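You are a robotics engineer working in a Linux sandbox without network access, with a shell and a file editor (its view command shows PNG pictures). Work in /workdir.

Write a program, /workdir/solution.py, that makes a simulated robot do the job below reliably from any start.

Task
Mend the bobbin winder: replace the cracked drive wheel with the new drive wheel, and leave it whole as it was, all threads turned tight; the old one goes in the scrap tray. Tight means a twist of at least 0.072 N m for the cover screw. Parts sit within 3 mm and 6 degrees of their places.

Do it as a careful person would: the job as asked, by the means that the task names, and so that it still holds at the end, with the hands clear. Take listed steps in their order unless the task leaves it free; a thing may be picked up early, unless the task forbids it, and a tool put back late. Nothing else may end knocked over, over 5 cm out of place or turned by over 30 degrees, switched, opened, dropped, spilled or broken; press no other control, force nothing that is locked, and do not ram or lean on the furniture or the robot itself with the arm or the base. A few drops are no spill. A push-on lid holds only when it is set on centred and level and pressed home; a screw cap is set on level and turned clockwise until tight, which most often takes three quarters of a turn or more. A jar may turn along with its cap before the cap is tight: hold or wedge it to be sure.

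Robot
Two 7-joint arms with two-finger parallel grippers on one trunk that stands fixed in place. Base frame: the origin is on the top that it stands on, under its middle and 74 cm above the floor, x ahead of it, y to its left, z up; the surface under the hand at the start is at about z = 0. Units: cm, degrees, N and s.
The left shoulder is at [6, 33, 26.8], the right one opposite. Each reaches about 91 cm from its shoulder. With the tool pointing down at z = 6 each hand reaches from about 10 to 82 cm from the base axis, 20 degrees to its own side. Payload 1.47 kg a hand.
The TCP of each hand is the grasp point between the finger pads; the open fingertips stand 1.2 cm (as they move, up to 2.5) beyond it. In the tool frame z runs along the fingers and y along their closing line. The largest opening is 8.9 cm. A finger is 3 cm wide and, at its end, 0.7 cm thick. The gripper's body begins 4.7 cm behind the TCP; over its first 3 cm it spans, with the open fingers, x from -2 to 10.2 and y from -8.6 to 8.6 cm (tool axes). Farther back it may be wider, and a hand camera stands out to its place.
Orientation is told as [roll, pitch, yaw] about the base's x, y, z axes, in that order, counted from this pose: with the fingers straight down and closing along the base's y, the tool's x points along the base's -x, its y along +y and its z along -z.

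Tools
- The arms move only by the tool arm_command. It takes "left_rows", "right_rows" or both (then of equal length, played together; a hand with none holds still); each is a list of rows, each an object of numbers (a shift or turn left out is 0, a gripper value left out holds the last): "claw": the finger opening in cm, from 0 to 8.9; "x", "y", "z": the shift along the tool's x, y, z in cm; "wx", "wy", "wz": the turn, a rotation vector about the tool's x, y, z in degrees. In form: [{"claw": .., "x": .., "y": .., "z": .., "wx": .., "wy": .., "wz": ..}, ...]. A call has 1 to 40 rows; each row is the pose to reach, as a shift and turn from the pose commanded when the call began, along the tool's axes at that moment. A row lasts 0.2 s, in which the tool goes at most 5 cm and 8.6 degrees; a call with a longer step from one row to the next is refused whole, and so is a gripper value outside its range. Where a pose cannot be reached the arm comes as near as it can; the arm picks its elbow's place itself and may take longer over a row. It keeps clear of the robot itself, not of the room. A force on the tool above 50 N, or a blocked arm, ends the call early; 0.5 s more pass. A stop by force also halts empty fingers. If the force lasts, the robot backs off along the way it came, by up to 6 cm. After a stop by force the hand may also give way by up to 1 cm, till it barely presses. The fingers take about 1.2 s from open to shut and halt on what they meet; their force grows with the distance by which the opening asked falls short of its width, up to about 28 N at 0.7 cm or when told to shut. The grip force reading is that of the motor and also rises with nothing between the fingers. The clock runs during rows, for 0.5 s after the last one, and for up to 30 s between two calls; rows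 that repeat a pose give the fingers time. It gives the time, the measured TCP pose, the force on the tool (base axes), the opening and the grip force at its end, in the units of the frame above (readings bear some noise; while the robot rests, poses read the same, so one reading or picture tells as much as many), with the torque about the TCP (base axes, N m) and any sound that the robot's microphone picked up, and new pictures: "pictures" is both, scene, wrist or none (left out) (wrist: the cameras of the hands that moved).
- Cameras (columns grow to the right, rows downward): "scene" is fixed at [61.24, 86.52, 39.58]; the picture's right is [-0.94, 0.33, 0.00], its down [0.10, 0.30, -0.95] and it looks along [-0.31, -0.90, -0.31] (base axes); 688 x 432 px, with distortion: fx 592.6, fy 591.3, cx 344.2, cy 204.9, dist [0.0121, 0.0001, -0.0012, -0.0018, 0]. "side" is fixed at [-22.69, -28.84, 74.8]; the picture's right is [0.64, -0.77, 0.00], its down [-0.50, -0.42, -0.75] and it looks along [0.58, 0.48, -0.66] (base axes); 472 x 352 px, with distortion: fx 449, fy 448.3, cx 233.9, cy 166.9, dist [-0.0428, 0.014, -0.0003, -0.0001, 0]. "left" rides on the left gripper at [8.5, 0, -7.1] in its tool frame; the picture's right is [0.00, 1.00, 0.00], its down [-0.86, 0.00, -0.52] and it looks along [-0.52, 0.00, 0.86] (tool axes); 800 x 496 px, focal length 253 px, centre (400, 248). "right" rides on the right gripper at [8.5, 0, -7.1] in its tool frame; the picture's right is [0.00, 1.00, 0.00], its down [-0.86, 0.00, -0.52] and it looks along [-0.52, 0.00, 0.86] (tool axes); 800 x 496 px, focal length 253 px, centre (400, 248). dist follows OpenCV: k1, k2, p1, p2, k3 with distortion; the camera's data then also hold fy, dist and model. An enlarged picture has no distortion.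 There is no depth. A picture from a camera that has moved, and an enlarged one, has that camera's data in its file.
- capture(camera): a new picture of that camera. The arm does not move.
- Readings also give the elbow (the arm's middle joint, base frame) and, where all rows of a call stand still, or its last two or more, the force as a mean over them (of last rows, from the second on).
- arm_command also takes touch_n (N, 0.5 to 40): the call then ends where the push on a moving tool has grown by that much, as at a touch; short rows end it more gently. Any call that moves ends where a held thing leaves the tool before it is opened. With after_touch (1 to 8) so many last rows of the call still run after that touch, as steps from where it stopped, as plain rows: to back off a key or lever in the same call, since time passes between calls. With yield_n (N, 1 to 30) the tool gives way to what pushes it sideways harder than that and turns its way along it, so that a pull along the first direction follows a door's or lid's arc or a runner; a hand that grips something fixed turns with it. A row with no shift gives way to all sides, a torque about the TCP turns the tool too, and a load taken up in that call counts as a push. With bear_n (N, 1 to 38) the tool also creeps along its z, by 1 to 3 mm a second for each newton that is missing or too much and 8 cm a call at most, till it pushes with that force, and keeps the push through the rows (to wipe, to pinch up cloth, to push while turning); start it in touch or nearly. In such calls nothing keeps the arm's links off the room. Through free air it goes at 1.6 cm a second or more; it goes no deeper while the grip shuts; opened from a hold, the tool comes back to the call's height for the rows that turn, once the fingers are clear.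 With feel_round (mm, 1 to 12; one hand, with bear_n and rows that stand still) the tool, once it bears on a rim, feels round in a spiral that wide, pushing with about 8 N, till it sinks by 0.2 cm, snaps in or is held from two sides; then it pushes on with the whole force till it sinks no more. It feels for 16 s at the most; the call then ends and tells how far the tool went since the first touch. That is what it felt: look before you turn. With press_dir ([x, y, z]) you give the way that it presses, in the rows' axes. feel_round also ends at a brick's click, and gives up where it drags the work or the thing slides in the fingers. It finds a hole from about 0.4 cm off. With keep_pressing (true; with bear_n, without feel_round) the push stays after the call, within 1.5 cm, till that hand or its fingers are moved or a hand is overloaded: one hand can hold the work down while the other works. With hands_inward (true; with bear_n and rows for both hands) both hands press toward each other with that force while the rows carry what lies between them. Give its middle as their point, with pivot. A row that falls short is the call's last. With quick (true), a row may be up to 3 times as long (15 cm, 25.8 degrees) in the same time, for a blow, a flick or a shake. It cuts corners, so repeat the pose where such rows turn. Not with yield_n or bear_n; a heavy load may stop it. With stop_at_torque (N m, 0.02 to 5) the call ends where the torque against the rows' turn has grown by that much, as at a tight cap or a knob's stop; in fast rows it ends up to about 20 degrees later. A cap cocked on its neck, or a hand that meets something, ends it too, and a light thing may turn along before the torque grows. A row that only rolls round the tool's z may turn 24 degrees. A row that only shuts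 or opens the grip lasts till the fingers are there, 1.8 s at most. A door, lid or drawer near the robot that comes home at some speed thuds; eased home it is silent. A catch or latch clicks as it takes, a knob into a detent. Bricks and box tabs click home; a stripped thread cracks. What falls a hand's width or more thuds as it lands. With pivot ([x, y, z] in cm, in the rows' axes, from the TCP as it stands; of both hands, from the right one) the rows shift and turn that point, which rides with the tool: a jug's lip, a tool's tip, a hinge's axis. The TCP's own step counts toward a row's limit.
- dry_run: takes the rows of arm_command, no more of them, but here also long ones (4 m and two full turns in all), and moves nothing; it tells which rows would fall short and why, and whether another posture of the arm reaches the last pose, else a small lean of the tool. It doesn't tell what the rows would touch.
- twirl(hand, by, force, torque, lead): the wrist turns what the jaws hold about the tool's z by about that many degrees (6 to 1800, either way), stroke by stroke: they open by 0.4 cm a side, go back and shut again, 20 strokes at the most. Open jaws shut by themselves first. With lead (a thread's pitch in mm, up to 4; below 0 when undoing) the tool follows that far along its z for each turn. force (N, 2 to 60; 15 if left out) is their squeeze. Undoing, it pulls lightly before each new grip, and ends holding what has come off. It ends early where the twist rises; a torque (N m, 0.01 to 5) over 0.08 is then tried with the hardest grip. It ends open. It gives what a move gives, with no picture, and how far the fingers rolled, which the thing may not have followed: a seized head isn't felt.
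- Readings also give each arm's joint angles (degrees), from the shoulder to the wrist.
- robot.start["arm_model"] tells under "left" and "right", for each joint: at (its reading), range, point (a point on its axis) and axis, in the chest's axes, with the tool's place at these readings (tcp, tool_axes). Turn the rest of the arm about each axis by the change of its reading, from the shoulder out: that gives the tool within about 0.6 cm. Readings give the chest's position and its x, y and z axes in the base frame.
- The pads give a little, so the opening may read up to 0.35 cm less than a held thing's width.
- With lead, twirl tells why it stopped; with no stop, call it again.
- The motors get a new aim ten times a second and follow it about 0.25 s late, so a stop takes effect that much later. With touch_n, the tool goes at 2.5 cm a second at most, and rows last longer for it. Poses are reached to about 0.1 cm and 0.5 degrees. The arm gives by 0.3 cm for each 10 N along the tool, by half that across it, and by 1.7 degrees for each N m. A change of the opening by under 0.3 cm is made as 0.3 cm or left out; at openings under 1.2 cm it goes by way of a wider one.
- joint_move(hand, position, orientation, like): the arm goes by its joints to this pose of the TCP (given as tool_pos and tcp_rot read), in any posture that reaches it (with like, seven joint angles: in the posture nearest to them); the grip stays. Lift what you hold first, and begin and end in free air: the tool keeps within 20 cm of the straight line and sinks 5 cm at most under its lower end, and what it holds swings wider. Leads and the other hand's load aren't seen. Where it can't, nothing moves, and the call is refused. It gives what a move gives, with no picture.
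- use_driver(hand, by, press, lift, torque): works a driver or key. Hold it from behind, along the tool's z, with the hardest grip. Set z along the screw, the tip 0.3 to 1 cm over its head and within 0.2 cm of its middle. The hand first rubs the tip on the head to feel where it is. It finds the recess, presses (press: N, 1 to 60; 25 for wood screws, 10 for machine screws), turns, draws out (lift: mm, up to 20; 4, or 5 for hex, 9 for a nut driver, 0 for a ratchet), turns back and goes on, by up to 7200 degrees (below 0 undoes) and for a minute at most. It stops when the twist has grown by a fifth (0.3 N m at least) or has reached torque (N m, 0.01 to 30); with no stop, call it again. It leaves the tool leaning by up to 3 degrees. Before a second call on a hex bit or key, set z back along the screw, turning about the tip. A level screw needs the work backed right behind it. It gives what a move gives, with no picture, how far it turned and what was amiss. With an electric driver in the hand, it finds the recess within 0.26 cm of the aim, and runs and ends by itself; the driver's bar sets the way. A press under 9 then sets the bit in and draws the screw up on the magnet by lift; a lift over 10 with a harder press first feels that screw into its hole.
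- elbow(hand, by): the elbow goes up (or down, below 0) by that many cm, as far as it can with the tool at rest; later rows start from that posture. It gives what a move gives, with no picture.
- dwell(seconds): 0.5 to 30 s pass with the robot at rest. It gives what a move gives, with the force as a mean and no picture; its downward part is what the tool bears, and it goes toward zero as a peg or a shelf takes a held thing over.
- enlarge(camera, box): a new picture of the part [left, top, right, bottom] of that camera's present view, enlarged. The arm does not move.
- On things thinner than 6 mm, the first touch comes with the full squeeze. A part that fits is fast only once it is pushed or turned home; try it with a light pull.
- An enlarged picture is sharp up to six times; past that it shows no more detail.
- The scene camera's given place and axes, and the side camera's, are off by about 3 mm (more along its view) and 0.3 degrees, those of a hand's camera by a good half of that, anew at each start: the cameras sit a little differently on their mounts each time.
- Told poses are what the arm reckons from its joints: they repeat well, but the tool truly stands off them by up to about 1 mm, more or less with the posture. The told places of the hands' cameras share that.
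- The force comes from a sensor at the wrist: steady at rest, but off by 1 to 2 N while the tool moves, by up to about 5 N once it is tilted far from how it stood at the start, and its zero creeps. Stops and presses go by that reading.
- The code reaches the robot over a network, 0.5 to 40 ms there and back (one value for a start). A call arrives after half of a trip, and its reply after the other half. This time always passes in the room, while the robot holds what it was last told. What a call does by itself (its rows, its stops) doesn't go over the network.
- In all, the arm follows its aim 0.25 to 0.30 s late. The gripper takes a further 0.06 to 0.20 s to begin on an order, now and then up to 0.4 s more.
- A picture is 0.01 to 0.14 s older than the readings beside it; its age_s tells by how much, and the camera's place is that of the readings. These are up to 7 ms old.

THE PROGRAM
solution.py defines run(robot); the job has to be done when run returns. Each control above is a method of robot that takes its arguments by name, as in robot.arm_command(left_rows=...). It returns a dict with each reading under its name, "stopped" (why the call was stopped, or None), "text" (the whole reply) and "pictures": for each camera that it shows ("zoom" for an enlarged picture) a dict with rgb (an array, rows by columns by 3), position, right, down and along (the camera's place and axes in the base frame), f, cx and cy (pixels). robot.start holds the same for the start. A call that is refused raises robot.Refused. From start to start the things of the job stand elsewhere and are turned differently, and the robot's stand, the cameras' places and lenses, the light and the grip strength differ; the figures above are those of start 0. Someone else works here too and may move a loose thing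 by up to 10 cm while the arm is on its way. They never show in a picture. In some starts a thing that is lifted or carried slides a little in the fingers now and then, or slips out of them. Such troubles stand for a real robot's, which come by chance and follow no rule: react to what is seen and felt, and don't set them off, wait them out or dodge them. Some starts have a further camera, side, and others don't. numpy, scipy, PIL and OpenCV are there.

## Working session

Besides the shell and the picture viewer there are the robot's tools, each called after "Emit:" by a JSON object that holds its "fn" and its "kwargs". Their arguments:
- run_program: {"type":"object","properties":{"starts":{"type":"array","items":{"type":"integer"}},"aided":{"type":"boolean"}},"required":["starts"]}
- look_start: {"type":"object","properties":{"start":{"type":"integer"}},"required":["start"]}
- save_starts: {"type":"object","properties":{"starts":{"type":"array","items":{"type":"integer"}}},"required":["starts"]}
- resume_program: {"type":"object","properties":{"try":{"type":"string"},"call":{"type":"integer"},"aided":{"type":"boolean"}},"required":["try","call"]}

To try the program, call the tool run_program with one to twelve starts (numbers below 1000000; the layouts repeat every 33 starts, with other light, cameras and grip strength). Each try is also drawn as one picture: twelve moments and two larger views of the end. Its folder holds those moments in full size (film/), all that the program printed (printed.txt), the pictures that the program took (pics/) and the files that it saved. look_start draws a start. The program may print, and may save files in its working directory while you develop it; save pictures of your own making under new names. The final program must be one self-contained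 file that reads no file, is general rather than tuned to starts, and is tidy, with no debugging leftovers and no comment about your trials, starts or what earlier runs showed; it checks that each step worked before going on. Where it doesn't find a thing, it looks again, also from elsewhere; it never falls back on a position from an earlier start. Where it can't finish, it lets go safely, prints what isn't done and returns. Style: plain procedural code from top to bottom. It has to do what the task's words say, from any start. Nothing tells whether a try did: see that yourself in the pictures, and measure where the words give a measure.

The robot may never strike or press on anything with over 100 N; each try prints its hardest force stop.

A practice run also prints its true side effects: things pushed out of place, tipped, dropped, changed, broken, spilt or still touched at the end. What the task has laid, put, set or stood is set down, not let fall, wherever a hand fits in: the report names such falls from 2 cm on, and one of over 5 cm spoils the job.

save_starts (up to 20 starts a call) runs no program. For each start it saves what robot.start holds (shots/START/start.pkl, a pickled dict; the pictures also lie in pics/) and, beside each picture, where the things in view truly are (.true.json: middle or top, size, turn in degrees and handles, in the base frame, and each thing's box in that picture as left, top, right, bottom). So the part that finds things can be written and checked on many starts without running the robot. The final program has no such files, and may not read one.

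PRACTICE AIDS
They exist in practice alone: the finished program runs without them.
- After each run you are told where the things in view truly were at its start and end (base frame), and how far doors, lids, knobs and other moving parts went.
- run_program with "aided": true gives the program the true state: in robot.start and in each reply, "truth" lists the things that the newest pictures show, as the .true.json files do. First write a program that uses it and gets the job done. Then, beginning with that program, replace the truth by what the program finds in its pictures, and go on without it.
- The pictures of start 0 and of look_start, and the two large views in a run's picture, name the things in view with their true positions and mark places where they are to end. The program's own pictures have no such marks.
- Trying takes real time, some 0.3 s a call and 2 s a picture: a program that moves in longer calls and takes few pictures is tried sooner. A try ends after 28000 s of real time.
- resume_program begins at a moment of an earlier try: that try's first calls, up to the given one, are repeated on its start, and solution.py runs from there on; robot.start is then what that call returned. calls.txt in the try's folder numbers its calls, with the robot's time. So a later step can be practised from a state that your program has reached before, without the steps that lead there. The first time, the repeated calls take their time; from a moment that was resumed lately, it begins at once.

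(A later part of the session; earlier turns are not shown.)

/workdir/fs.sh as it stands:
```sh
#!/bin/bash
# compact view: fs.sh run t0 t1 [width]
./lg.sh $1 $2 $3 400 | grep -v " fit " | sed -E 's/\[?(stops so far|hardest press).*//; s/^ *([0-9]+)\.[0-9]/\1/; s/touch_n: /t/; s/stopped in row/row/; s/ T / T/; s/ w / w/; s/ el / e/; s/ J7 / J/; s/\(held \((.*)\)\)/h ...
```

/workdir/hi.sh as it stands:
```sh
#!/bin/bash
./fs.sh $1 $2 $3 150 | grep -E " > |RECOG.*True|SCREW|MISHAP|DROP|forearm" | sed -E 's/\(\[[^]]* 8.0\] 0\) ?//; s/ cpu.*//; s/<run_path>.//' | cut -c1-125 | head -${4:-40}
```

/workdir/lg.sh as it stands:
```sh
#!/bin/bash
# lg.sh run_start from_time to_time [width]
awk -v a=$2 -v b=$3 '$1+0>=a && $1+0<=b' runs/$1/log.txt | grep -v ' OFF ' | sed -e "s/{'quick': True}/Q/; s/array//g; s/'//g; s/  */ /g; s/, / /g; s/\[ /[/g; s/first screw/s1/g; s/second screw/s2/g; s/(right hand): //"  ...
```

Emit:
{"fn": "run_program", "kwargs": {"starts": [160,183,186,177,211,163,164,165,166,168,170,171]}}

```text
start 160: the program ran to its end; ended at 744 s after 569 calls; force stops 0; side effects: none; picture: runs/093_start160/film.png
truly, at the start (base frame, cm): bobbin winder middle [23.9, -16.6, 5.5], turned -64.0 degrees; new drive wheel middle [32.0, -34.6, 1.1], turned -85.0 degrees; wheel cover middle [22.6, -13.9, 6.9], turned -64.0 degrees; bobbin middle [22.6, -13.9, 10.0], turned -64.0 degrees; cover screw middle [20.6, -10.0, 8.0], turned -64.0 degrees; cover screw middle [24.5, -17.9, 8.0], turned -64.0 degrees; bobbin collar middle [22.6, -13.9, 9.0], turned -64.0 degrees; scrap top [18.5, 6.8, 0.4], turned -56.0 degrees; leaflet middle [50.7, -8.9, 13.3], turned -95.0 degrees; cross screwdriver middle [26.0, -45.1, 7.8], turned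 -88.0 degrees; scrap tray middle [18.5, 6.8, 1.1], turned -56.0 degrees
truly, at the end (base frame, cm): bobbin winder middle [23.9, -16.7, 5.5], turned -64.0 degrees; new drive wheel middle [22.6, -14.0, 6.9], turned 6.0 degrees; wheel cover middle [22.6, -14.1, 6.9], turned -65.0 degrees; bobbin middle [22.6, -14.0, 10.0], turned -69.0 degrees; cover screw middle [20.6, -10.0, 8.0], turned 5.0 degrees; cover screw middle [24.5, -17.9, 8.0], turned 14.0 degrees; bobbin collar middle [22.6, -14.0, 9.0], turned 74.0 degrees; cracked drive wheel middle [18.8, 6.6, 1.5], turned -76.0 degrees; scrap top [18.6, 6.8, 0.4], turned -56.0 degrees; scrap tray middle [18.6, 6.8, 1.1], turned -56.0 degrees; leaflet middle [50.7, -8.9, 13.3], turned -95.0 degrees; cross screwdriver middle [25.9, -45.4, 7.8], turned -88.0 degrees
The bobbin winder is mended.
t 744.3 cpu 58

start 183: the program ran to its end; ended at 777 s after 615 calls; force stops 0; side effects: none; picture: runs/093_start183/film.png
truly, at the start (base frame, cm): bobbin winder middle [27.3, -23.9, 5.5], turned -105.0 degrees; new drive wheel middle [9.7, -16.5, 1.1], turned -28.0 degrees; wheel cover middle [28.1, -21.0, 6.9], turned -105.0 degrees; bobbin middle [28.1, -21.0, 10.0], turned -105.0 degrees; cover screw middle [29.2, -16.8, 8.0], turned -105.0 degrees; cover screw middle [26.9, -25.3, 8.0], turned -105.0 degrees; bobbin collar middle [28.1, -21.0, 9.0], turned -105.0 degrees; scrap top [20.9, -2.7, 0.4], turned 34.0 degrees; cross screwdriver middle [24.0, -46.9, 7.8], turned -89.0 degrees; leaflet middle [49.9, -18.0, 13.3], turned -90.0 degrees; scrap tray middle [20.9, -2.7, 1.1], turned 34.0 degrees
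truly, at the end (base frame, cm): bobbin winder middle [27.3, -24.0, 5.5], turned -105.0 degrees; new drive wheel middle [28.1, -21.2, 6.9], turned -60.0 degrees; wheel cover middle [28.1, -21.3, 6.9], turned -106.0 degrees; bobbin middle [28.1, -21.1, 10.0], turned -90.0 degrees; cover screw middle [29.2, -16.9, 8.0], turned -28.0 degrees; cover screw middle [26.9, -25.4, 8.0], turned 4.0 degrees; bobbin collar middle [28.1, -21.1, 9.0], turned 0.0 degrees; cracked drive wheel middle [21.0, -2.7, 1.5], turned -76.0 degrees; scrap top [20.9, -2.6, 0.4], turned 34.0 degrees; leaflet middle [49.9, -18.0, 13.3], turned -90.0 degrees; cross screwdriver middle [24.1, -46.9, 7.8], turned -77.0 degrees; scrap tray middle [20.9, -2.6, 1.1], turned 34.0 degrees
The bobbin winder is mended.
t 776.7 cpu 47

start 186: the program ran to its end; ended at 808 s after 599 calls; force stops 0; side effects: none; picture: runs/093_start186/film.png
truly, at the start (base frame, cm): bobbin winder middle [25.3, -22.8, 5.5], turned -128.0 degrees; new drive wheel middle [13.9, -39.6, 1.1], turned 129.0 degrees; wheel cover middle [27.1, -20.4, 6.9], turned -128.0 degrees; bobbin middle [27.1, -20.4, 10.0], turned -128.0 degrees; cover screw middle [29.8, -16.9, 8.0], turned -128.0 degrees; cover screw middle [24.4, -23.9, 8.0], turned -128.0 degrees; bobbin collar middle [27.1, -20.4, 9.0], turned -128.0 degrees; scrap top [20.7, 0.0, 0.4], turned -59.0 degrees; cross screwdriver middle [24.1, -46.7, 7.8], turned -91.0 degrees; leaflet middle [50.2, -20.4, 13.3], turned -99.0 degrees; scrap tray middle [20.7, 0.0, 1.1], turned -59.0 degrees
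truly, at the end (base frame, cm): bobbin winder middle [25.2, -22.4, 5.5], turned -127.0 degrees; new drive wheel middle [27.0, -20.0, 6.9], turned -142.0 degrees; wheel cover middle [27.1, -20.0, 6.9], turned -128.0 degrees; bobbin middle [27.0, -20.1, 10.0], turned -113.0 degrees; cover screw middle [29.6, -16.5, 8.0], turned -107.0 degrees; cover screw middle [24.4, -23.6, 8.0], turned -70.0 degrees; bobbin collar middle [27.0, -20.0, 9.0], turned 14.0 degrees; cracked drive wheel middle [20.6, -0.3, 1.5], turned -96.0 degrees; scrap top [20.7, 0.0, 0.4], turned -59.0 degrees; leaflet middle [50.2, -20.4, 13.3], turned -99.0 degrees; cross screwdriver middle [24.2, -46.5, 7.8], turned -83.0 degrees; scrap tray middle [20.7, 0.0, 1.1], turned -59.0 degrees
The bobbin winder is mended.
t 807.9 cpu 60

start 177: the program ran to its end; ended at 785 s after 597 calls; force stops 0; side effects: none; picture: runs/093_start177/film.png
truly, at the start (base frame, cm): bobbin winder middle [32.9, -13.7, 5.5], turned -4.0 degrees; new drive wheel middle [40.5, -38.9, 1.1], turned -108.0 degrees; wheel cover middle [29.9, -13.4, 6.9], turned -4.0 degrees; bobbin middle [29.9, -13.4, 10.0], turned -4.0 degrees; cover screw middle [25.5, -13.1, 8.0], turned -4.0 degrees; cover screw middle [34.3, -13.8, 8.0], turned -4.0 degrees; bobbin collar middle [29.9, -13.4, 9.0], turned -4.0 degrees; scrap top [16.5, -2.0, 0.4], turned -27.0 degrees; cross screwdriver middle [52.3, -24.5, 7.8], turned -38.0 degrees; leaflet middle [52.5, 9.0, 13.3], turned -30.0 degrees; scrap tray middle [16.5, -2.0, 1.1], turned -27.0 degrees
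truly, at the end (base frame, cm): bobbin winder middle [32.8, -13.8, 5.5], turned -3.0 degrees; new drive wheel middle [29.8, -13.7, 6.9], turned -114.0 degrees; wheel cover middle [29.7, -13.8, 6.9], turned -3.0 degrees; bobbin middle [29.8, -13.6, 10.0], turned -1.0 degrees; cover screw middle [25.4, -13.4, 8.0], turned 65.0 degrees; cover screw middle [34.2, -13.9, 8.0], turned -23.0 degrees; bobbin collar middle [29.8, -13.7, 9.0], turned 54.0 degrees; cracked drive wheel middle [16.6, -1.8, 1.5], turned 35.0 degrees; scrap top [16.5, -1.9, 0.4], turned -27.0 degrees; cross screwdriver middle [52.4, -24.5, 7.8], turned -38.0 degrees; scrap tray middle [16.5, -1.9, 1.1], turned -27.0 degrees; leaflet middle [52.5, 9.0, 13.3], turned -30.0 degrees
Trying again: the fingers did not close on the new wheel.
  t 363.9 step 8
The bobbin winder is mended.
t 784.7 cpu 54

start 211: the program ran to its end; ended at 887 s after 638 calls; force stops 0; side effects: none; picture: runs/093_start211/film.png
truly, at the start (base frame, cm): bobbin winder middle [22.1, -15.9, 5.5], turned -83.0 degrees; new drive wheel middle [-0.2, -18.2, 1.1], turned -47.0 degrees; wheel cover middle [21.7, -12.9, 6.9], turned -83.0 degrees; bobbin middle [21.7, -12.9, 10.0], turned -83.0 degrees; cover screw middle [21.2, -8.5, 8.0], turned -83.0 degrees; bobbin collar middle [21.8, -12.9, 9.0], turned -83.0 degrees; scrap top [13.0, 2.7, 0.4], turned -66.0 degrees; cross screwdriver middle [25.2, -40.6, 7.8], turned -85.0 degrees; leaflet middle [45.0, -25.6, 13.3], turned -96.0 degrees; scrap tray middle [13.0, 2.7, 1.1], turned -66.0 degrees
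truly, at the end (base frame, cm): bobbin winder middle [21.8, -15.8, 5.5], turned -81.0 degrees; new drive wheel middle [21.3, -12.9, 6.9], turned -93.0 degrees; wheel cover middle [21.4, -12.9, 6.9], turned -83.0 degrees; bobbin middle [21.4, -12.8, 10.0], turned -64.0 degrees; cover screw middle [20.7, -8.5, 8.0], turned -15.0 degrees; cover screw middle [22.0, -17.2, 8.0], turned -5.0 degrees; bobbin collar middle [21.4, -12.9, 9.0], turned 22.0 degrees; cracked drive wheel middle [12.9, 2.9, 1.5], turned -75.0 degrees; scrap top [13.0, 2.8, 0.4], turned -66.0 degrees; scrap tray middle [13.0, 2.8, 1.1], turned -66.0 degrees; leaflet middle [45.0, -25.6, 13.3], turned -96.0 degrees; cross screwdriver middle [25.2, -40.5, 7.8], turned -85.0 degrees
Trying again: the cover does not go down to its seat.
  t 487.5 step 9
The bobbin winder is mended.
t 887.0 cpu 87

start 163: the program ran to its end; ended at 744 s after 575 calls; force stops 0; side effects: none; picture: runs/093_start163/film.png
truly, at the start (base frame, cm): bobbin winder middle [23.6, -19.5, 5.5], turned -99.0 degrees; new drive wheel middle [28.4, -38.7, 1.1], turned 54.0 degrees; wheel cover middle [24.1, -16.5, 6.9], turned -99.0 degrees; bobbin middle [24.1, -16.5, 10.0], turned -99.0 degrees; cover screw middle [24.7, -12.2, 8.0], turned -99.0 degrees; cover screw middle [23.4, -20.9, 8.0], turned -99.0 degrees; bobbin collar middle [24.1, -16.5, 9.0], turned -99.0 degrees; scrap top [14.7, 6.2, 0.4], turned -65.0 degrees; leaflet middle [49.4, -5.0, 13.3], turned -60.0 degrees; cross screwdriver middle [48.3, -32.7, 7.8], turned -51.0 degrees; scrap tray middle [14.7, 6.2, 1.1], turned -65.0 degrees
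truly, at the end (base frame, cm): bobbin winder middle [23.5, -19.4, 5.5], turned -99.0 degrees; new drive wheel middle [24.0, -16.4, 6.9], turned 130.0 degrees; wheel cover middle [24.1, -16.3, 6.9], turned -99.0 degrees; bobbin middle [24.0, -16.4, 10.0], turned -101.0 degrees; cover screw middle [24.7, -12.1, 8.0], turned -81.0 degrees; cover screw middle [23.3, -20.7, 8.0], turned -45.0 degrees; bobbin collar middle [24.0, -16.4, 9.0], turned 12.0 degrees; cracked drive wheel middle [14.8, 6.3, 1.5], turned -75.0 degrees; scrap top [14.7, 6.3, 0.4], turned -65.0 degrees; leaflet middle [49.4, -5.0, 13.3], turned -60.0 degrees; cross screwdriver middle [47.9, -32.7, 7.8], turned -35.0 degrees; scrap tray middle [14.7, 6.3, 1.1], turned -65.0 degrees
The bobbin winder is mended.
t 743.6 cpu 42

start 164: the program ran to its end; ended at 813 s after 626 calls; force stops 0; side effects: none; picture: runs/093_start164/film.png
truly, at the start (base frame, cm): bobbin winder middle [23.7, -20.1, 5.5], turned -96.0 degrees; new drive wheel middle [44.8, -17.6, 1.1], turned -48.0 degrees; wheel cover middle [24.0, -17.1, 6.9], turned -96.0 degrees; bobbin middle [24.0, -17.1, 10.0], turned -96.0 degrees; cover screw middle [24.4, -12.8, 8.0], turned -96.0 degrees; cover screw middle [23.5, -21.5, 8.0], turned -96.0 degrees; bobbin collar middle [24.0, -17.1, 9.0], turned -96.0 degrees; scrap top [23.4, 9.6, 0.4], turned -59.0 degrees; leaflet middle [59.4, -7.5, 13.3], turned -55.0 degrees; cross screwdriver middle [52.3, -31.7, 7.8], turned -48.0 degrees; scrap tray middle [23.4, 9.6, 1.1], turned -59.0 degrees
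truly, at the end (base frame, cm): bobbin winder middle [23.7, -19.9, 5.5], turned -96.0 degrees; new drive wheel middle [24.0, -17.0, 6.9], turned 18.0 degrees; wheel cover middle [24.0, -17.0, 6.9], turned -97.0 degrees; bobbin middle [24.0, -17.0, 10.0], turned -98.0 degrees; cover screw middle [24.4, -12.6, 8.0], turned -173.0 degrees; cover screw middle [23.6, -21.3, 8.0], turned -25.0 degrees; bobbin collar middle [24.0, -17.0, 9.0], turned 62.0 degrees; cracked drive wheel middle [23.2, 9.7, 1.5], turned -77.0 degrees; scrap top [23.4, 9.7, 0.4], turned -59.0 degrees; cross screwdriver middle [52.4, -31.8, 7.8], turned -47.0 degrees; scrap tray middle [23.4, 9.7, 1.1], turned -59.0 degrees; leaflet middle [59.4, -7.5, 13.3], turned -55.0 degrees
Trying again: the second screw does not come free.
  t 307.7 step 5
Trying again: the fingers did not close on the new wheel.
  t 414.8 step 8
The bobbin winder is mended.
t 813.1 cpu 55

start 165: the program ran to its end; ended at 769 s after 574 calls; force stops 0; side effects: none; picture: runs/093_start165/film.png
truly, at the start (base frame, cm): bobbin winder middle [18.6, 1.2, 5.5], turned -88.0 degrees; new drive wheel middle [41.3, 9.1, 1.1], turned -4.0 degrees; wheel cover middle [18.5, 4.2, 6.9], turned -88.0 degrees; bobbin middle [18.5, 4.2, 10.0], turned -88.0 degrees; cover screw middle [18.4, 8.6, 8.0], turned -88.0 degrees; cover screw middle [18.6, -0.2, 8.0], turned -88.0 degrees; bobbin collar middle [18.5, 4.2, 9.0], turned -88.0 degrees; scrap top [35.8, 27.7, 0.4], turned -109.0 degrees; leaflet middle [56.7, 11.9, 13.3], turned -93.0 degrees; cross screwdriver middle [34.1, -24.1, 7.8], turned -90.0 degrees; scrap tray middle [35.8, 27.7, 1.1], turned -109.0 degrees
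truly, at the end (base frame, cm): bobbin winder middle [18.7, 1.2, 5.5], turned -89.0 degrees; new drive wheel middle [18.7, 4.2, 6.9], turned 22.0 degrees; wheel cover middle [18.7, 4.1, 6.9], turned -89.0 degrees; bobbin middle [18.6, 4.2, 10.0], turned -96.0 degrees; cover screw middle [18.6, 8.6, 8.0], turned -43.0 degrees; cover screw middle [18.7, -0.2, 8.0], turned -21.0 degrees; bobbin collar middle [18.6, 4.2, 9.0], turned 107.0 degrees; cracked drive wheel middle [35.7, 27.8, 1.5], turned -97.0 degrees; scrap top [35.8, 27.7, 0.4], turned -109.0 degrees; cross screwdriver middle [34.1, -24.0, 7.8], turned -77.0 degrees; scrap tray middle [35.8, 27.7, 1.1], turned -109.0 degrees; leaflet middle [56.7, 11.9, 13.3], turned -93.0 degrees
The bobbin winder is mended.
t 769.4 cpu 59

start 166: the program ran to its end; ended at 763 s after 576 calls; force stops 0; side effects: none; picture: runs/093_start166/film.png
truly, at the start (base frame, cm): bobbin winder middle [31.4, -21.0, 5.5], turned -55.0 degrees; new drive wheel middle [36.6, -41.3, 1.1], turned -155.0 degrees; wheel cover middle [29.7, -18.5, 6.9], turned -55.0 degrees; bobbin middle [29.7, -18.5, 10.0], turned -55.0 degrees; cover screw middle [27.2, -14.9, 8.0], turned -55.0 degrees; cover screw middle [32.2, -22.1, 8.0], turned -55.0 degrees; bobbin collar middle [29.7, -18.5, 9.0], turned -55.0 degrees; scrap top [11.2, -7.8, 0.4], turned -83.0 degrees; leaflet middle [57.1, -1.5, 13.3], turned -51.0 degrees; cross screwdriver middle [53.9, -33.4, 7.8], turned -47.0 degrees
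truly, at the end (base frame, cm): bobbin winder middle [31.5, -21.0, 5.5], turned -55.0 degrees; new drive wheel middle [29.7, -18.5, 6.9], turned -165.0 degrees; wheel cover middle [29.8, -18.6, 6.9], turned -57.0 degrees; bobbin middle [29.8, -18.5, 10.0], turned -49.0 degrees; cover screw middle [27.2, -14.9, 8.0], turned 5.0 degrees; cover screw middle [32.3, -22.1, 8.0], turned -6.0 degrees; bobbin collar middle [29.8, -18.5, 9.0], turned -13.0 degrees; cracked drive wheel middle [11.4, -7.8, 1.5], turned 56.0 degrees; scrap top [11.2, -7.8, 0.4], turned -83.0 degrees; cross screwdriver middle [53.8, -33.2, 7.8], turned -47.0 degrees; scrap tray middle [11.2, -7.8, 1.1], turned -83.0 degrees; leaflet middle [57.1, -1.5, 13.3], turned -51.0 degrees
The bobbin winder is mended.
t 762.6 cpu 53

start 168: the program ran to its end; ended at 819 s after 625 calls; force stops 0; side effects: none; picture: runs/093_start168/film.png
truly, at the start (base frame, cm): bobbin winder middle [31.3, -11.2, 5.5], turned -47.0 degrees; new drive wheel middle [28.4, -32.7, 1.1], turned 72.0 degrees; wheel cover middle [29.2, -9.0, 6.9], turned -47.0 degrees; bobbin middle [29.2, -9.0, 10.0], turned -47.0 degrees; cover screw middle [26.3, -5.8, 8.0], turned -47.0 degrees; cover screw middle [32.2, -12.2, 8.0], turned -47.0 degrees; bobbin collar middle [29.2, -9.0, 9.0], turned -47.0 degrees; scrap top [15.6, -16.6, 0.4], turned -53.0 degrees; leaflet middle [51.2, 5.0, 13.3], turned -44.0 degrees; cross screwdriver middle [51.9, -29.9, 7.8], turned -41.0 degrees; scrap tray middle [15.6, -16.6, 1.1], turned -53.0 degrees
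truly, at the end (base frame, cm): bobbin winder middle [31.2, -11.3, 5.5], turned -47.0 degrees; new drive wheel middle [29.1, -9.1, 6.9], turned 179.0 degrees; wheel cover middle [29.1, -9.1, 6.9], turned -48.0 degrees; bobbin middle [29.1, -9.1, 10.0], turned -34.0 degrees; cover screw middle [26.1, -5.9, 8.0], turned 8.0 degrees; cover screw middle [32.1, -12.3, 8.0], turned 146.0 degrees; bobbin collar middle [29.1, -9.1, 9.0], turned -3.0 degrees; cracked drive wheel middle [15.7, -16.8, 1.5], turned -97.0 degrees; scrap top [15.6, -16.6, 0.4], turned -53.0 degrees; scrap tray middle [15.6, -16.6, 1.1], turned -53.0 degrees; leaflet middle [51.2, 5.0, 13.3], turned -44.0 degrees; cross screwdriver middle [51.8, -30.3, 7.8], turned -28.0 degrees
Trying again: the hand cannot get at the winder.
  t 92.7 step 4
The bobbin winder is mended.
t 818.6 cpu 59

start 170: the program ran to its end; ended at 769 s after 598 calls; force stops 0; side effects: none; picture: runs/093_start170/film.png
truly, at the start (base frame, cm): bobbin winder middle [29.6, -14.6, 5.5], turned -23.0 degrees; new drive wheel middle [12.5, -40.7, 1.1], turned 105.0 degrees; wheel cover middle [26.9, -13.5, 6.9], turned -23.0 degrees; bobbin middle [26.9, -13.5, 10.0], turned -23.0 degrees; cover screw middle [30.9, -15.2, 8.0], turned -23.0 degrees; bobbin collar middle [26.9, -13.5, 9.0], turned -23.0 degrees; scrap top [18.8, 5.2, 0.4], turned -63.0 degrees; leaflet middle [51.2, -0.8, 13.3], turned -58.0 degrees; cross screwdriver middle [44.9, -35.2, 7.8], turned -52.0 degrees; scrap tray middle [18.8, 5.2, 1.1], turned -63.0 degrees
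truly, at the end (base frame, cm): bobbin winder middle [29.7, -14.7, 5.5], turned -23.0 degrees; new drive wheel middle [26.9, -13.5, 6.9], turned 100.0 degrees; wheel cover middle [26.8, -13.5, 6.9], turned -24.0 degrees; bobbin middle [26.9, -13.6, 10.0], turned -33.0 degrees; cover screw middle [22.9, -11.9, 8.0], turned 32.0 degrees; cover screw middle [31.0, -15.3, 8.0], turned 50.0 degrees; bobbin collar middle [26.9, -13.6, 9.0], turned 22.0 degrees; cracked drive wheel middle [18.8, 5.1, 1.5], turned 37.0 degrees; scrap top [18.8, 5.2, 0.4], turned -63.0 degrees; leaflet middle [51.2, -0.8, 13.3], turned -58.0 degrees; cross screwdriver middle [45.0, -35.4, 7.8], turned -46.0 degrees; scrap tray middle [18.8, 5.2, 1.1], turned -63.0 degrees
The bobbin winder is mended.
t 769.0 cpu 46

start 171: the program ran to its end; ended at 848 s after 730 calls; force stops 0; side effects: none; picture: runs/093_start171/film.png
truly, at the start (base frame, cm): bobbin winder middle [31.5, -20.8, 5.5], turned -6.0 degrees; new drive wheel middle [36.5, -39.7, 1.1], turned -48.0 degrees; wheel cover middle [28.5, -20.5, 6.9], turned -6.0 degrees; bobbin middle [28.5, -20.5, 10.0], turned -6.0 degrees; cover screw middle [24.1, -20.0, 8.0], turned -6.0 degrees; cover screw middle [32.9, -21.0, 8.0], turned -6.0 degrees; bobbin collar middle [28.5, -20.5, 9.0], turned -6.0 degrees; scrap top [31.4, 3.1, 0.4], turned -20.0 degrees; leaflet middle [58.2, 4.4, 13.3], turned -38.0 degrees; scrap tray middle [31.4, 3.1, 1.1], turned -20.0 degrees; cross screwdriver middle [59.7, -30.0, 7.8], turned -39.0 degrees
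truly, at the end (base frame, cm): bobbin winder middle [31.4, -20.9, 5.5], turned -6.0 degrees; new drive wheel middle [28.5, -20.6, 6.9], turned -34.0 degrees; wheel cover middle [28.3, -20.6, 6.9], turned -7.0 degrees; bobbin middle [28.4, -20.6, 10.0], turned 4.0 degrees; cover screw middle [24.1, -20.1, 8.0], turned 56.0 degrees; cover screw middle [32.8, -21.0, 8.0], turned 75.0 degrees; bobbin collar middle [28.4, -20.6, 9.0], turned 52.0 degrees; cracked drive wheel middle [31.3, 3.3, 1.5], turned 36.0 degrees; scrap top [31.4, 3.2, 0.4], turned -20.0 degrees; scrap tray middle [31.4, 3.2, 1.1], turned -20.0 degrees; cross screwdriver middle [59.6, -30.3, 7.8], turned -39.0 degrees; leaflet middle [58.2, 4.4, 13.3], turned -38.0 degrees
Trying again: the cover slipped out of the fingers.
  t 331.2 step 6
Trying again: the hand cannot get at the cover.
  t 336.6 step 6
Trying again: the fingers did not close on the new wheel.
  t 453.1 step 8
The bobbin winder is mended.
t 848.1 cpu 99
```

```bash
cd /workdir && rm -rf src_093 && cp -r src src_093 && python3 t2.py 093 2>&1 | tail -30 | cut -c1-200; awk 'length>120' src/*.py; ls runs | tail -5
```

```text
48 with feel 9
093_start160 198.4 stand 13 0 0.1 0.14 0.04 after 0.24 0.91 0.91 14 0.06
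093_start163 417.0 cover 13 1 0.05 0.04 0.02 after 0.11 0.9 0.9 13 0.02
093_start164 512.3 cover 13 1 0.05 0.08 0.04 after 0.05 0.92 0.97 14 0.02
093_start168 359.9 stand 13 0 0.07 0.14 0.07 after 0.2 0.9 0.91 14 0.08
093_start168 481.8 cover 14 1 0.2 0.15 0.07 after 0.11 0.88 0.91 13 0.1
093_start170 449.3 cover 13 1 0.08 0.11 0.08 after 0.03 0.99 0.99 15 -0.08
093_start177 188.8 stand 13 0 0.08 0.06 0.02 after 0.19 0.93 0.99 14 0.13
093_start177 444.8 cover 13 1 0.11 0.07 0.06 after 0.12 0.93 0.93 15 -0.07
093_start186 197.5 stand 13 0 0.1 0.16 0.11 after 0.23 0.94 0.96 14 0.05
093_start186 467.8 cover 13 1 0.1 0.07 0.03 after 0.19 0.88 0.88 14 0.24
093_start186 498.2 cover 11 1 0.21 0.3 0.1 after 0.11 0.93 0.93 14 -0.04
093_start211 540.6 cover 11 1 0.05 0.05 0.01 after 0.17 0.95 1.0 15 0.13
093_start211 572.4 cover 14 1 0.16 0.17 0.02 after 0.1 0.92 0.99 13 0.01
[0.06 0.1  0.16 0.17 0.18]
[0.06 0.1  0.13 0.16 0.2 ]
[0.05 0.08 0.11 0.12 0.13]
[0.11 0.15 0.17 0.23 0.24]
[-0.04 -0.04  0.04  0.09  0.13]
093_start171
093_start177
093_start183
093_start186
093_start211
```

View /workdir/runs/093_start171/film.png

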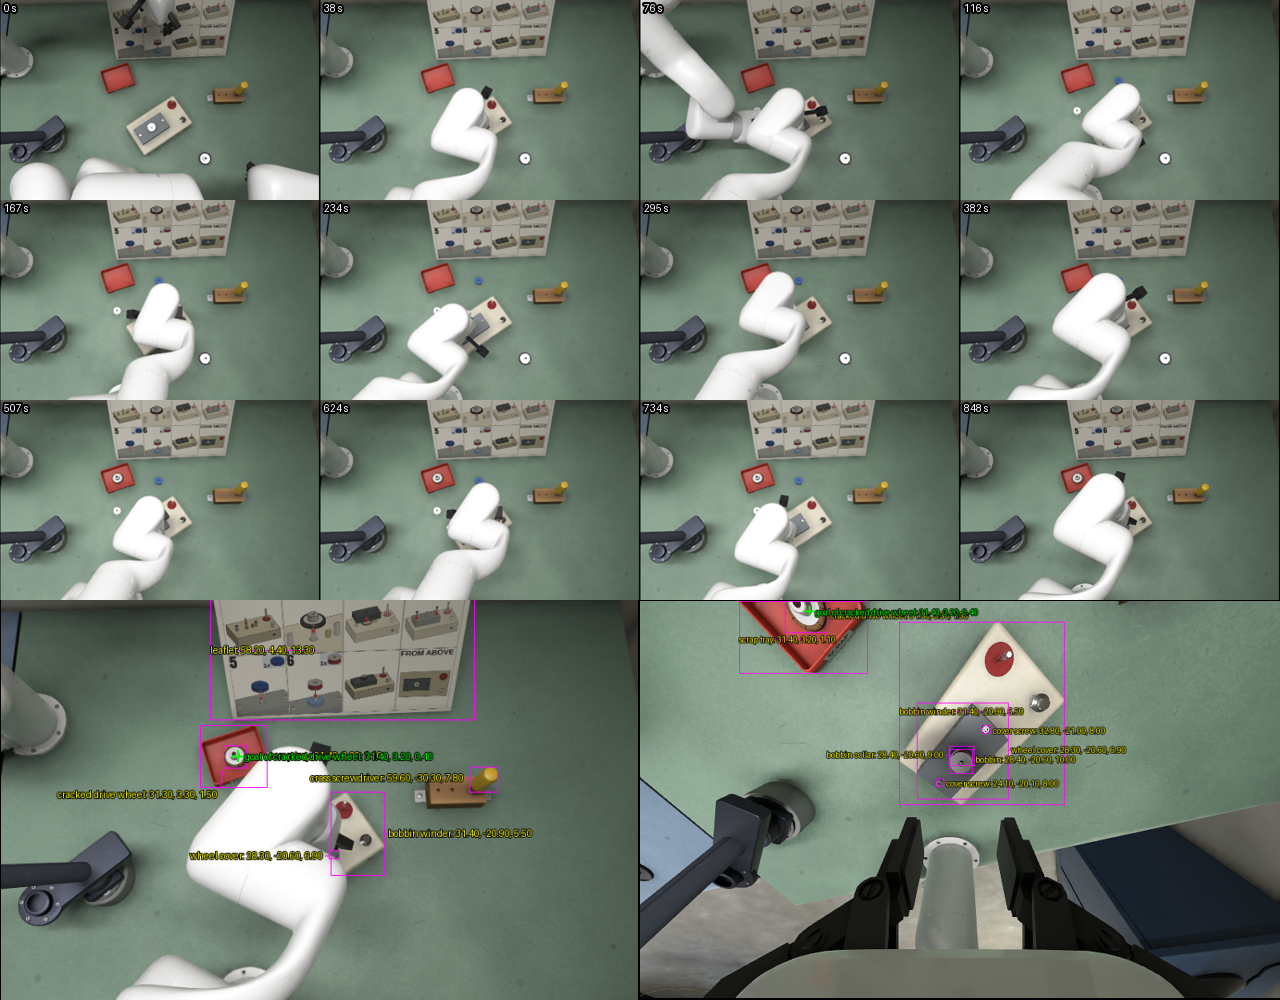

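```bash
cd /workdir && ./hi.sh 093_start168 80 215 40 | cut -c1-190; echo; ./fs.sh 093_start211 455 490 200 | head -40
```

```text
92 #81 MISHAP Cramped: the hand cannot get at the winder
104 #86 > take driver 
141 #126 > seat driver 0

459 #328 r 35 {t4} [21.77 -12.86 9.09] [0.0 -0.1 -82.5] F [0.0 -0.1 -0.4] T0.0 w5.81 e55 J-42 h[21.76 -12.85 6.04] row 34 TOUCH 
476 #329 r 4 {bear_n: 9 feel_round: 3} [21.51 -12.87 8.99] [-0.1 0.1 -82.0] F [-3.2 -3.6 8.6] T-0.2 w5.81 e55 J-43 h[21.5  -12.85 5.94] [the right tool went since the first touch: [-0.3 0.01 -0.09]]
477 #330 r 4 {t4} [21.49 -12.88 8.99] [-0.1 0.1 -82.0] F [0.1 -0.1 0.4] T0.0 w5.81 e55 J-43 h[21.48 -12.86 5.94] row 3 TOUCH 
481 #331 r 4 {bear_n: 9 feel_round: 3} [21.31 -12.68 8.97] [-0.2 -0.1 -81.8] F [0.2 -0.1 -0.7] T0.01 w5.81 e55 J-42 h[21.29 -12.67 5.92] row 4 it sank and bears again or is held from two sides; the co
482 #332 r 4 {t4} [21.33 -12.67 8.97] [-0.2 -0.2 -82.1] F [0.3 0.2 -0.9] T0.0 w5.81 e55 J-42 h[21.31 -12.66 5.92] row 3 TOUCH 
487 #333 r 4 {bear_n: 9 feel_round: 3} [21.51 -12.83 8.96] [-0.2 0.1 -82.7] F [0.1 -0.1 0.2] T0.0 w5.81 e55 J-42 h[21.49 -12.81 5.91] row 4 it sank and bears again or is held from two sides; the comma
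487 #333 MISHAP <run_path>.Mishap: the cover does not go down to its seat
487 #335 truth []
```

```bash
cd /workdir && cat src/p3.py
```

```text
# ---------------------------------------------------------------- room for the hands

def hand_points(opening):
    """Points all over the fingers, and points all over the rest of a hand, in the tool frame."""
    def fill(*boxes):
        lines = [[np.linspace(a, b, int((b - a) / 1.5) + 2) for a, b in box] for box in boxes]
        return np.vstack([np.stack(np.meshgrid(*axes), -1).reshape(-1, 3) for axes in lines])
    y = opening / 2
    tips = fill([(-1.5, 1.5), (-y - 0.9, y + 0.9), (-1, fingertip(opening))],
                [(-2, 2), (-y - 3.5, y + 3.5), (-4.7, -2)])
    palm = fill([(-2, 2.5), (-min(7, y + 4.8), min(7, y + 4.8)), (-7.7, -4.7)])
    lens = fill([(7, 10.4), (-2.4, 2.4), (-7.7, -6.2)], [(2, 11.4), (-2.4, 2.4), (-10.2, -7.8)])
    wrist = [spin(angle) @ [5.6, 0, z] for angle in range(0, 360, 20) for z in (-8.4, -11, -14, -17, -21, -25)]
    return tips, np.vstack([palm, lens, wrist])


def room(points, but=()):
    """How far each point is from the things on the table, the named ones left out."""
    least = np.full(points.shape[:-1], 99.0)
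    for name in where:
        if name in BULK and name not in (*but, *lost, *family('hand')):
            at, axes = pose_of(name)
            local = (points - at) @ axes
            for middle, half, height in BULK[name]:
                over = np.maximum(local[..., 2] - height, -local[..., 2] - 1)
                if name == 'leaflet':
                    over = np.maximum(over, 0.5 * local[..., 2] - 0.866 * local[..., 1])
                least = np.minimum(least, np.maximum(box_distance(local, middle, half), over))
    return least


def carried(points, poses):
    return np.array([at + points @ axes.T for at, axes in poses])


def is_level(pose):
    return tilt_of(pose[1]) < 130


def wrist_is_clear(poses):
    """Whether a hand that lies level points across the arm, so that its wrist is on top, and has room for that."""
    return all(abs(roll_at('right', at, yaw_of(axes))) > 42 and room(at - 27 * axes[:, 2] + 6 * UP) > 8.5
               for at, axes in filter(is_level, poses))


def keeps_apart(points, way):
    """Whether these points of the right hand keep well off the raised left hand along a way."""
    gaps = np.linalg.norm(carried(points, [aim['right'], *way]) - aim['left'][0] - 7 * UP, axis=-1).min(1)
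    return aim['left'][0][2] < 30 or gaps.min() > min(14, gaps[0] - 1)


def has_room(pose, opening, working_on):
    """Whether a hand fits at this pose; its fingers may come close to what they work on."""
    wrist = pose[0] - 31 * pose[1][:, 2]
    if (wrist[2] < 38 and span(wrist, BASE['right']) < 16) or not wrist_is_clear([pose]):
        return False
    tips, body = (carried(points, [pose]) for points in hand_points(opening))
    near = [name for name in family(working_on) if name != 'body']
    return room(tips + 0.3 * UP, near).min() > 0.3 and min(room(body).min(), body[..., 2].min()) > 0.8


def free_spots(radius, count):
    """Empty places on the table for a thing of this radius, the handiest first."""
    spindle = pose_of('winder')[0]
    places = grid(spindle, 44, 1.0)
    green = plan(views, 'table', places)
    for name in where:
        if where[name][0] == 'table' and name in GRIP:
            green[np.linalg.norm(places - pose_of(name)[0], axis=-1) < 4] = 1
    margin = np.minimum(cv2.distanceTransform(np.uint8(green > 0.4), cv2.DIST_L2, 5), room(places)) - radius
    out = np.linalg.norm(places - BASE['right'], axis=-1)
    cost = (np.linalg.norm(places - spindle, axis=-1) + 3 * np.maximum(7 - margin, 0)
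            + 3 * np.maximum(np.abs(out - 40) - 13, 0) + 3 * np.maximum(24 - np.linalg.norm(places, axis=-1), 0)
            + 3 * np.maximum(30 - np.linalg.norm(places - BASE['left'], axis=-1), 0))
    spots = []
    for k in np.argsort(cost, axis=None):
        spot = places.reshape(-1, 3)[k]
        if margin.flat[k] > 2.5 and all(span(spot, other) > 6 for other in spots):
            spots.append(spot)
            if len(spots) == count:
                break
    return spots


# ---------------------------------------------------------------- moving the hands

def call(control, **arguments):
    try:
        now.update(getattr(now['robot'], control)(**arguments))
    except now['robot'].Refused as reason:
        raise Mishap(f'the robot refuses: {reason}') from None
    heard = now['text'].partition('heard:')[2]
    if 'snap' in heard or 'pop' in heard:
        now['snapped'] = heard.rfind('snap') > heard.rfind('pop')


def force(hand='right'):
    return np.array(now[hand + '_ft_force'], float)


def steps(start, poses, shift=4.8, swing=8.4):
    """The poses, with more between them so that no step is too long."""
    out = []
    for at, axes in poses:
        line, w = at - start[0], rotvec(start[1].T @ axes)
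        n = int(np.ceil(max(1, np.linalg.norm(line) / shift, np.linalg.norm(w) / swing)))
        out += [(start[0] + line * k / n, start[1] @ turn(w * k / n)) for k in range(1, n + 1)]
        start = at, axes
    return out


def as_rows(hand, poses, claw=None):
    rows, w = [], ZERO
    for pose in poses:
        shift, axes = compose(inverse(aim[hand]), pose)
        short = rotvec(axes)
        w = min(short, short - 360 * unit(short + 1e-12), key=lambda v: np.linalg.norm(v - w))
        rows.append(dict(zip(('x', 'y', 'z', 'wx', 'wy', 'wz'), np.round(np.r_[shift, w], 4).tolist())))
        if claw is not None:
            rows[-1]['claw'] = float(claw)
    return rows


def reachable(*legs):
    """Whether the arms can follow these legs one after another; each is a hand and its poses."""
    stages = [dict(aim)]
    for hand, poses in legs:
        stages += [{**stages[-1], hand: pose} for pose in poses]
    rows = {hand + '_rows': as_rows(hand, [stage[hand] for stage in stages[1:]]) for hand, _ in legs}
    try:
        return 'every row is in reach' in now['robot'].dry_run(**rows)['text']
    except now['robot'].Refused:
        return False


def play(hand, poses, claw=None, **options):
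    """Move a hand through the poses. Returns why it was stopped, if it was."""
    for k in range(0, len(poses), 40):
        part = poses[k:k + 40]
        call('arm_command', **{hand + '_rows': as_rows(hand, part, claw)}, **options)
        stopped = now['stopped']
        if not stopped and 'bear_n' not in options and np.linalg.norm(tool_pose(hand)[0] - part[-1][0]) > 1.6:
            stopped = 'the arm fell short'
        follow_aim(hand, part, stopped, 'bear_n' in options)
        name = in_hand()
        if name and hand == 'right' and (now['right_width'] < 0.6 * now['held width'] or SLIPPED in str(stopped)):
            lose(name)
            raise Mishap(f'the {name} slipped out of the fingers')
        if stopped:
            return stopped
    return None


def follow_aim(hand, poses, stopped, pressed):
    """Keep track of the commanded pose, from which the next rows will count."""
    at, axes = tool_pose(hand)
    if stopped:
        line = steps(aim[hand], poses, 0.05, 0.5)
        poses = [min(line, key=lambda p: np.linalg.norm(p[0] - at) + 4 * np.linalg.norm(p[1] - axes))]
    off, twist = at - poses[-1][0], rotvec(poses[-1][1].T @ axes)
    if pressed:
        share = 1.0
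    elif np.linalg.norm(force(hand)) > 2.5 and not stopped:
        share = 0.0
    elif np.linalg.norm(off) > 0.25 or np.linalg.norm(twist) > 1.2:
        share = 1.0
    else:
        share = 0.0 if stopped else 0.25
    aim[hand] = poses[-1][0] + share * off, poses[-1][1] @ turn(share * twist)


def move(pose, hand='right', shift=4.8, **options):
    """Move a hand along a straight line. Where the right arm falls short, it goes on with a lower elbow."""
    for _ in range(4):
        stopped = play(hand, steps(aim[hand], [pose], shift), **options)
        if stopped or hand == 'left' or aim[hand][0][2] < pose[0][2] + 0.3 or now['right_elbow'][2] < 38:
            break
        call('elbow', hand=hand, by=-4)
    return stopped


def set_claw(opening, hand='right'):
    play(hand, [aim[hand]], opening)


def press(hand, push):
    """Lower a hand onto what is close under it, until it pushes with this force or something snaps home."""
    wanted = force(hand)[2] + push
    move(raised(aim[hand], -2.1), hand, 0.25, touch_n=4)
    for _ in range(10):
        missing = wanted - force(hand)[2]
        if missing < 1.5 or now.get('snapped') or move(raised(aim[hand], -min(0.4, 0.025 * missing)), hand, 0.08):
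            break
    return wanted - force(hand)[2] < 5


def roll_at(hand, at, yaw):
    """The wrist's roll: 0 when the camera faces away from the arm's base."""
    return wrap(yaw - heading(at - BASE[hand]) - 180)


def present_roll(hand):
    joint = now[hand + '_joint angles'][6] * (1 if hand == 'left' else -1)
    return joint + wrap(roll_at(hand, aim[hand][0], yaw_of(aim[hand][1])) - joint)


def arcs(hand, goal):
    """Ways to the goal round the arm's base, seen from above: the direct one, then one that keeps closer in.

    They keep wide of the trunk and the base. A level hand turns only while upright, or its wrist would flip over.
    """
    def polar(at, axes):
        return np.r_[heading(at - BASE[hand]), span(at, BASE[hand]), roll_at(hand, at, yaw_of(axes)),
                     rotvec(spin(-yaw_of(axes)) @ axes @ DOWN)]
    first, last = polar(*aim[hand]), polar(*goal)
    first[2] = present_roll(hand)
    is_far = abs(last[2] - first[2]) > 30 or span(aim[hand][0], goal[0]) > 12
    for most in (99, 28) if is_far else (99,):
        between = [np.r_[min(knot[0], 68), np.clip(knot[1], 24, most), knot[2], ZERO if level else knot[3:]]
                   for knot, level in ((first, is_level(aim[hand])), (last, is_level(goal)))
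                   if is_far and (level or knot[0] > 72 or not 22 < knot[1] < most)]
        arc = [first]
        for a, b in zip([first] + between, between + [last]):
            d = b - a
            n = max(1, np.hypot(np.radians(d[0]) * max(a[1], b[1]), d[1]) / 5.5,
                    np.hypot(d[0] + d[2], np.linalg.norm(d[3:])) / 20)
            arc += list(np.linspace(a, b, int(np.ceil(n)) + 1)[1:])
        yield [(BASE[hand] + spin(v[0])[:, 0] * v[1], spin(v[0] + v[2] + 180) @ turn(v[3:]) @ DOWN) for v in arc]


def route(hand, goal, then=()):
    """A way to the goal that is just high enough to clear everything.

    Gives None where the arm could not follow that way, and then these further poses.
    """
    def lifted(lowest):
        return [raised(pose, z) for pose, z in zip(arc, np.linspace(*np.maximum(ends, lowest), len(arc)))]

    def is_clear(way):
        swept = carried(points, steps(way[0], way, 2.5, 20))
        margin = min(2.0 if len(way) > 2 else 0.8, from_wall - 0.3)
        return swept[..., 2].min() > 0.8 and room(swept).min() > margin and wrist_is_clear(way[1:])
    points = np.vstack(hand_points(now[hand + '_width']))
    if hand == 'right' and in_hand():
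        at, axes = tool_pose()
        points = np.vstack([points, (outlines([in_hand()], at)[0][::3] - at) @ axes, where[in_hand()][1]])
    ends, from_wall = (aim[hand][0][2], goal[0][2]), room(carried(points, [raised(aim[hand], 60)])).min()
    heights = np.arange(min(ends), max(*ends, 44) + 1)
    for arc in arcs(hand, goal):
        if is_clear(lifted(heights[-1])):
            lowest = next(z for z in heights if is_clear(lifted(z)))
            way = lifted(lowest)
            way = [way[0]] * 2 * bool(lowest > ends[0]) + way[1:] + [way[-1], goal] * bool(lowest > ends[1])
            if hand == 'left' or keeps_apart(points, way):
                return way if reachable((hand, way + list(then))) else None
    return None


def travel(goals, hand='right', claw=None):
    """Take a hand through free air to the first of these poses that it can reach."""
    for goal in goals:
        way = route(hand, goal)
        if way:
            quick = not (is_level(aim[hand]) or is_level(goal))
            stopped = play(hand, steps(aim[hand], way, *((6, 21) if quick else (2, 8))), claw, quick=quick)
            if stopped:
                raise Mishap(f'the {hand} hand was stopped on its way: {stopped}')
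            if quick and now[hand + '_elbow'][2] < 46 and goal[0][2] > 7:
                call('elbow', hand=hand, by=30)
            return goal
    raise Mishap(f'the {hand} hand cannot get there')


def straighten():
    """Bring the right hand upright about where it is, if it lies level."""
    at, axes = aim['right']
    if is_level(aim['right']):
        travel((at_height(at, z), attitude(yaw_of(axes) + swing)) for swing in (0, 45, -45, 90, -90) for z in (20, 28))


def make_reachable(pose):
    """Lower the right elbow until the hand can go straight on to this pose."""
    for _ in range(6):
        if reachable(('right', [pose])):
            return
        if now['right_elbow'][2] > 38:
            call('elbow', hand='right', by=-4)
    raise Mishap('the right arm cannot reach down there')


def stances(at, leans=(0,), yaws=range(0, 360, 20), most=165):
    """Pairs of yaw and lean for the right hand at a place, the easiest first."""
    def effort(stance):
        roll = roll_at('right', at, stance[0])
        if in_hand() and abs(slant()) > 30:     # a hand that has to lie level points best across the arm
            return abs(abs(roll) - 95) + 0.1 * abs(roll - present_roll('right'))
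        return abs(roll) + 0.6 * abs(roll - present_roll('right')) + 25 * abs(stance[1])
    return sorted(((yaw, lean) for yaw in yaws for lean in leans if abs(roll_at('right', at, yaw)) < most), key=effort)


def pick(options, complaint):
    """The first of the options; after each mishap in this step, the next one, as far as they go."""
    first = list(itertools.islice(options, now['mishaps'] + 1))
    if not first:
        raise Cramped(complaint)
    return first[-1]


def choose(options, goal, opening, working_on, rise):
    """An option whose goal has room for the right hand and can be reached from above. For a lying thing, the first."""
    poses = ((option, goal(*option)) for option in options)
    good = (option for option, pose in poses
            if has_room(pose, opening, working_on) and route('right', drawn_back(pose, rise), [pose]))
    return pick(itertools.islice(good, 1 if is_lying(working_on) else None), f'the hand cannot get at the {working_on}')
```

```bash
cd /workdir && ./fs.sh 093_start168 84 104 220 | head -30; echo; ./fs.sh 093_start211 440 460 230 | head -30; ./fs.sh 093_start211 505 530 230 | head -30
```

```text
87 #76 r 13 Q [23.28 5.94 4.83] [-0.1 0.3 -119.9] F [0.3 0.2 -0.3] T0.0 w2.89 e55 J11 h[23.34 5.99 2.19] 
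90 #78 r 11 {t3} [23.24 5.93 2.73] [0.0 0.3 -119.9] F [0.2 -0.3 0.2] T0.0 w2.89 e54 J12 h[23.3  5.98 0.09] row 11 TOUCH 
91 #79 r 1 [23.24 5.93 2.73] [0.0 0.3 -119.9] F [0.5 -0.1 -0.2] T0.0 w4.81 e54 J12 
92 #80 r 2 [23.18 5.85 8.02] [0.0 0.3 -119.9] F [0.2 0.3 -0.4] T0.0 w4.81 e56 J8 
92 #81 STEP s1 stow ()
92 #81 MISHAP <run_path>.Cramped: the hand cannot get at the winder
92 #83 truth []
99 #84 r 1 [23.21 5.87 7.98] [0.0 0.3 -119.9] F [0.4 -0.1 -0.8] T0.0 w7.81 e55 J8 
103 #85 r 2 {t10} [23.12 5.93 12.83] [0.0 0.2 -119.9] F [0.0 0.0 -0.3] T0.0 w7.81 e56 J6 
104 #86 elbow [8.0 -28.32 56.1]
104 #86 > take driver 

440 #315 r 1 [39.8 8.07 5.57] [0.0 -0.1 -120.1] F [0.0 0.0 -0.4] T0.01 w8.04 e51 J-13 
441 #316 r 5 {t5} [39.79 8.1 3.1] [0.0 0.0 -120.1] F [0.0 0.4 0.0] T0.0 w8.04 e50 J-14 
443 #317 r 1 [39.78 8.09 3.09] [0.0 -0.1 -120.1] F [0.0 0.0 0.1] T0.01 w5.81 e50 J-14 
445 #318 r 6 {t12} [39.78 8.04 5.32] [0.0 0.0 -120.1] F [0.1 -0.1 -0.7] T0.0 w5.81 e51 J-13 h[39.79 8.04 2.25] 
448 #321 r 10 Q [22.81 -21.71 18.09] [-0.1 -0.1 -83.1] F [0.2 0.8 -0.5] T-0.01 w5.81 e46 J-52 h[22.82 -21.71 15.02] 
448 #322 measured winder True [21.73 -12.88 0.05] -82.8 [4.9 4.9] []
450 #324 r 2 Q [21.63 -12.85 16.6] [0.0 -0.1 -83.0] F [0.3 0.1 -0.6] T0.0 w5.81 e52 J-41 h[21.64 -12.85 13.53] 
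451 #326 r 1 [21.74 -12.97 15.1] [0.0 -0.1 -83.1] F [0.5 0.4 -0.3] T0.0 w5.81 e53 J-42 h[21.73 -12.96 12.05] 
459 #328 r 35 {t4} [21.77 -12.86 9.09] [0.0 -0.1 -82.5] F [0.0 -0.1 -0.4] T0.0 w5.81 e55 J-42 h[21.76 -12.85 6.04] row 34 TOUCH 
505 #355 r 5 {t5} [39.62 8.12 3.17] [0.1 0.0 60.3] F [0.5 -0.1 -0.3] T0.0 w8.04 e50 J156 
507 #356 r 1 [39.62 8.14 3.16] [0.1 0.0 60.3] F [0.3 -0.2 0.0] T0.0 w5.81 e50 J156 
509 #357 r 6 {t12} [39.6 8.11 5.4] [0.0 0.0 60.3] F [0.0 -0.1 -0.9] T0.0 w5.81 e50 J158 h[39.63 8.09 2.27] 
511 #360 r 5 Q [20.51 -3.89 18.2] [0.0 0.2 97.3] F [0.1 0.0 -0.8] T0.0 w5.81 e55 J157 h[20.55 -3.9  15.07] 
511 #361 measured winder True [21.44 -12.8 0.07] -81.2 [4.9 4.9] []
512 #363 r 2 Q [21.39 -12.72 16.62] [0.1 0.1 98.5] F [0.2 0.0 -0.6] T0.0 w5.81 e51 J152 h[21.42 -12.72 13.49] 
513 #365 r 1 [21.4 -12.74 15.19] [0.2 0.6 99.0] F [0.1 0.1 -0.7] T0.0 w5.81 e51 J151 h[21.39 -12.77 12.09] 
521 #367 r 35 {t4} [21.46 -12.68 8.68] [0.1 0.2 99.1] F [0.3 -0.3 0.0] T-0.01 w5.81 e54 J151 h[21.45 -12.69 5.58] row 35 TOUCH 
524 #369 r 1 [21.46 -12.68 8.67] [0.1 0.2 99.1] F [0.3 -0.3 0.0] T-0.01 w8.04 e54 J151 
525 #370 r 2 [21.46 -12.69 15.1] [0.2 0.3 99.1] F [0.2 -0.2 -0.3] T-0.01 w8.04 e51 J151 
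525 #371 STEP s2 put_in ()
525 #371 > take s2 
529 #374 r 13 Q [25.26 -35.5 13.27] [-0.2 -13.2 -109.6] F [0.2 -0.2 0.0] T-0.01 w2.04 e27 J-8 
```

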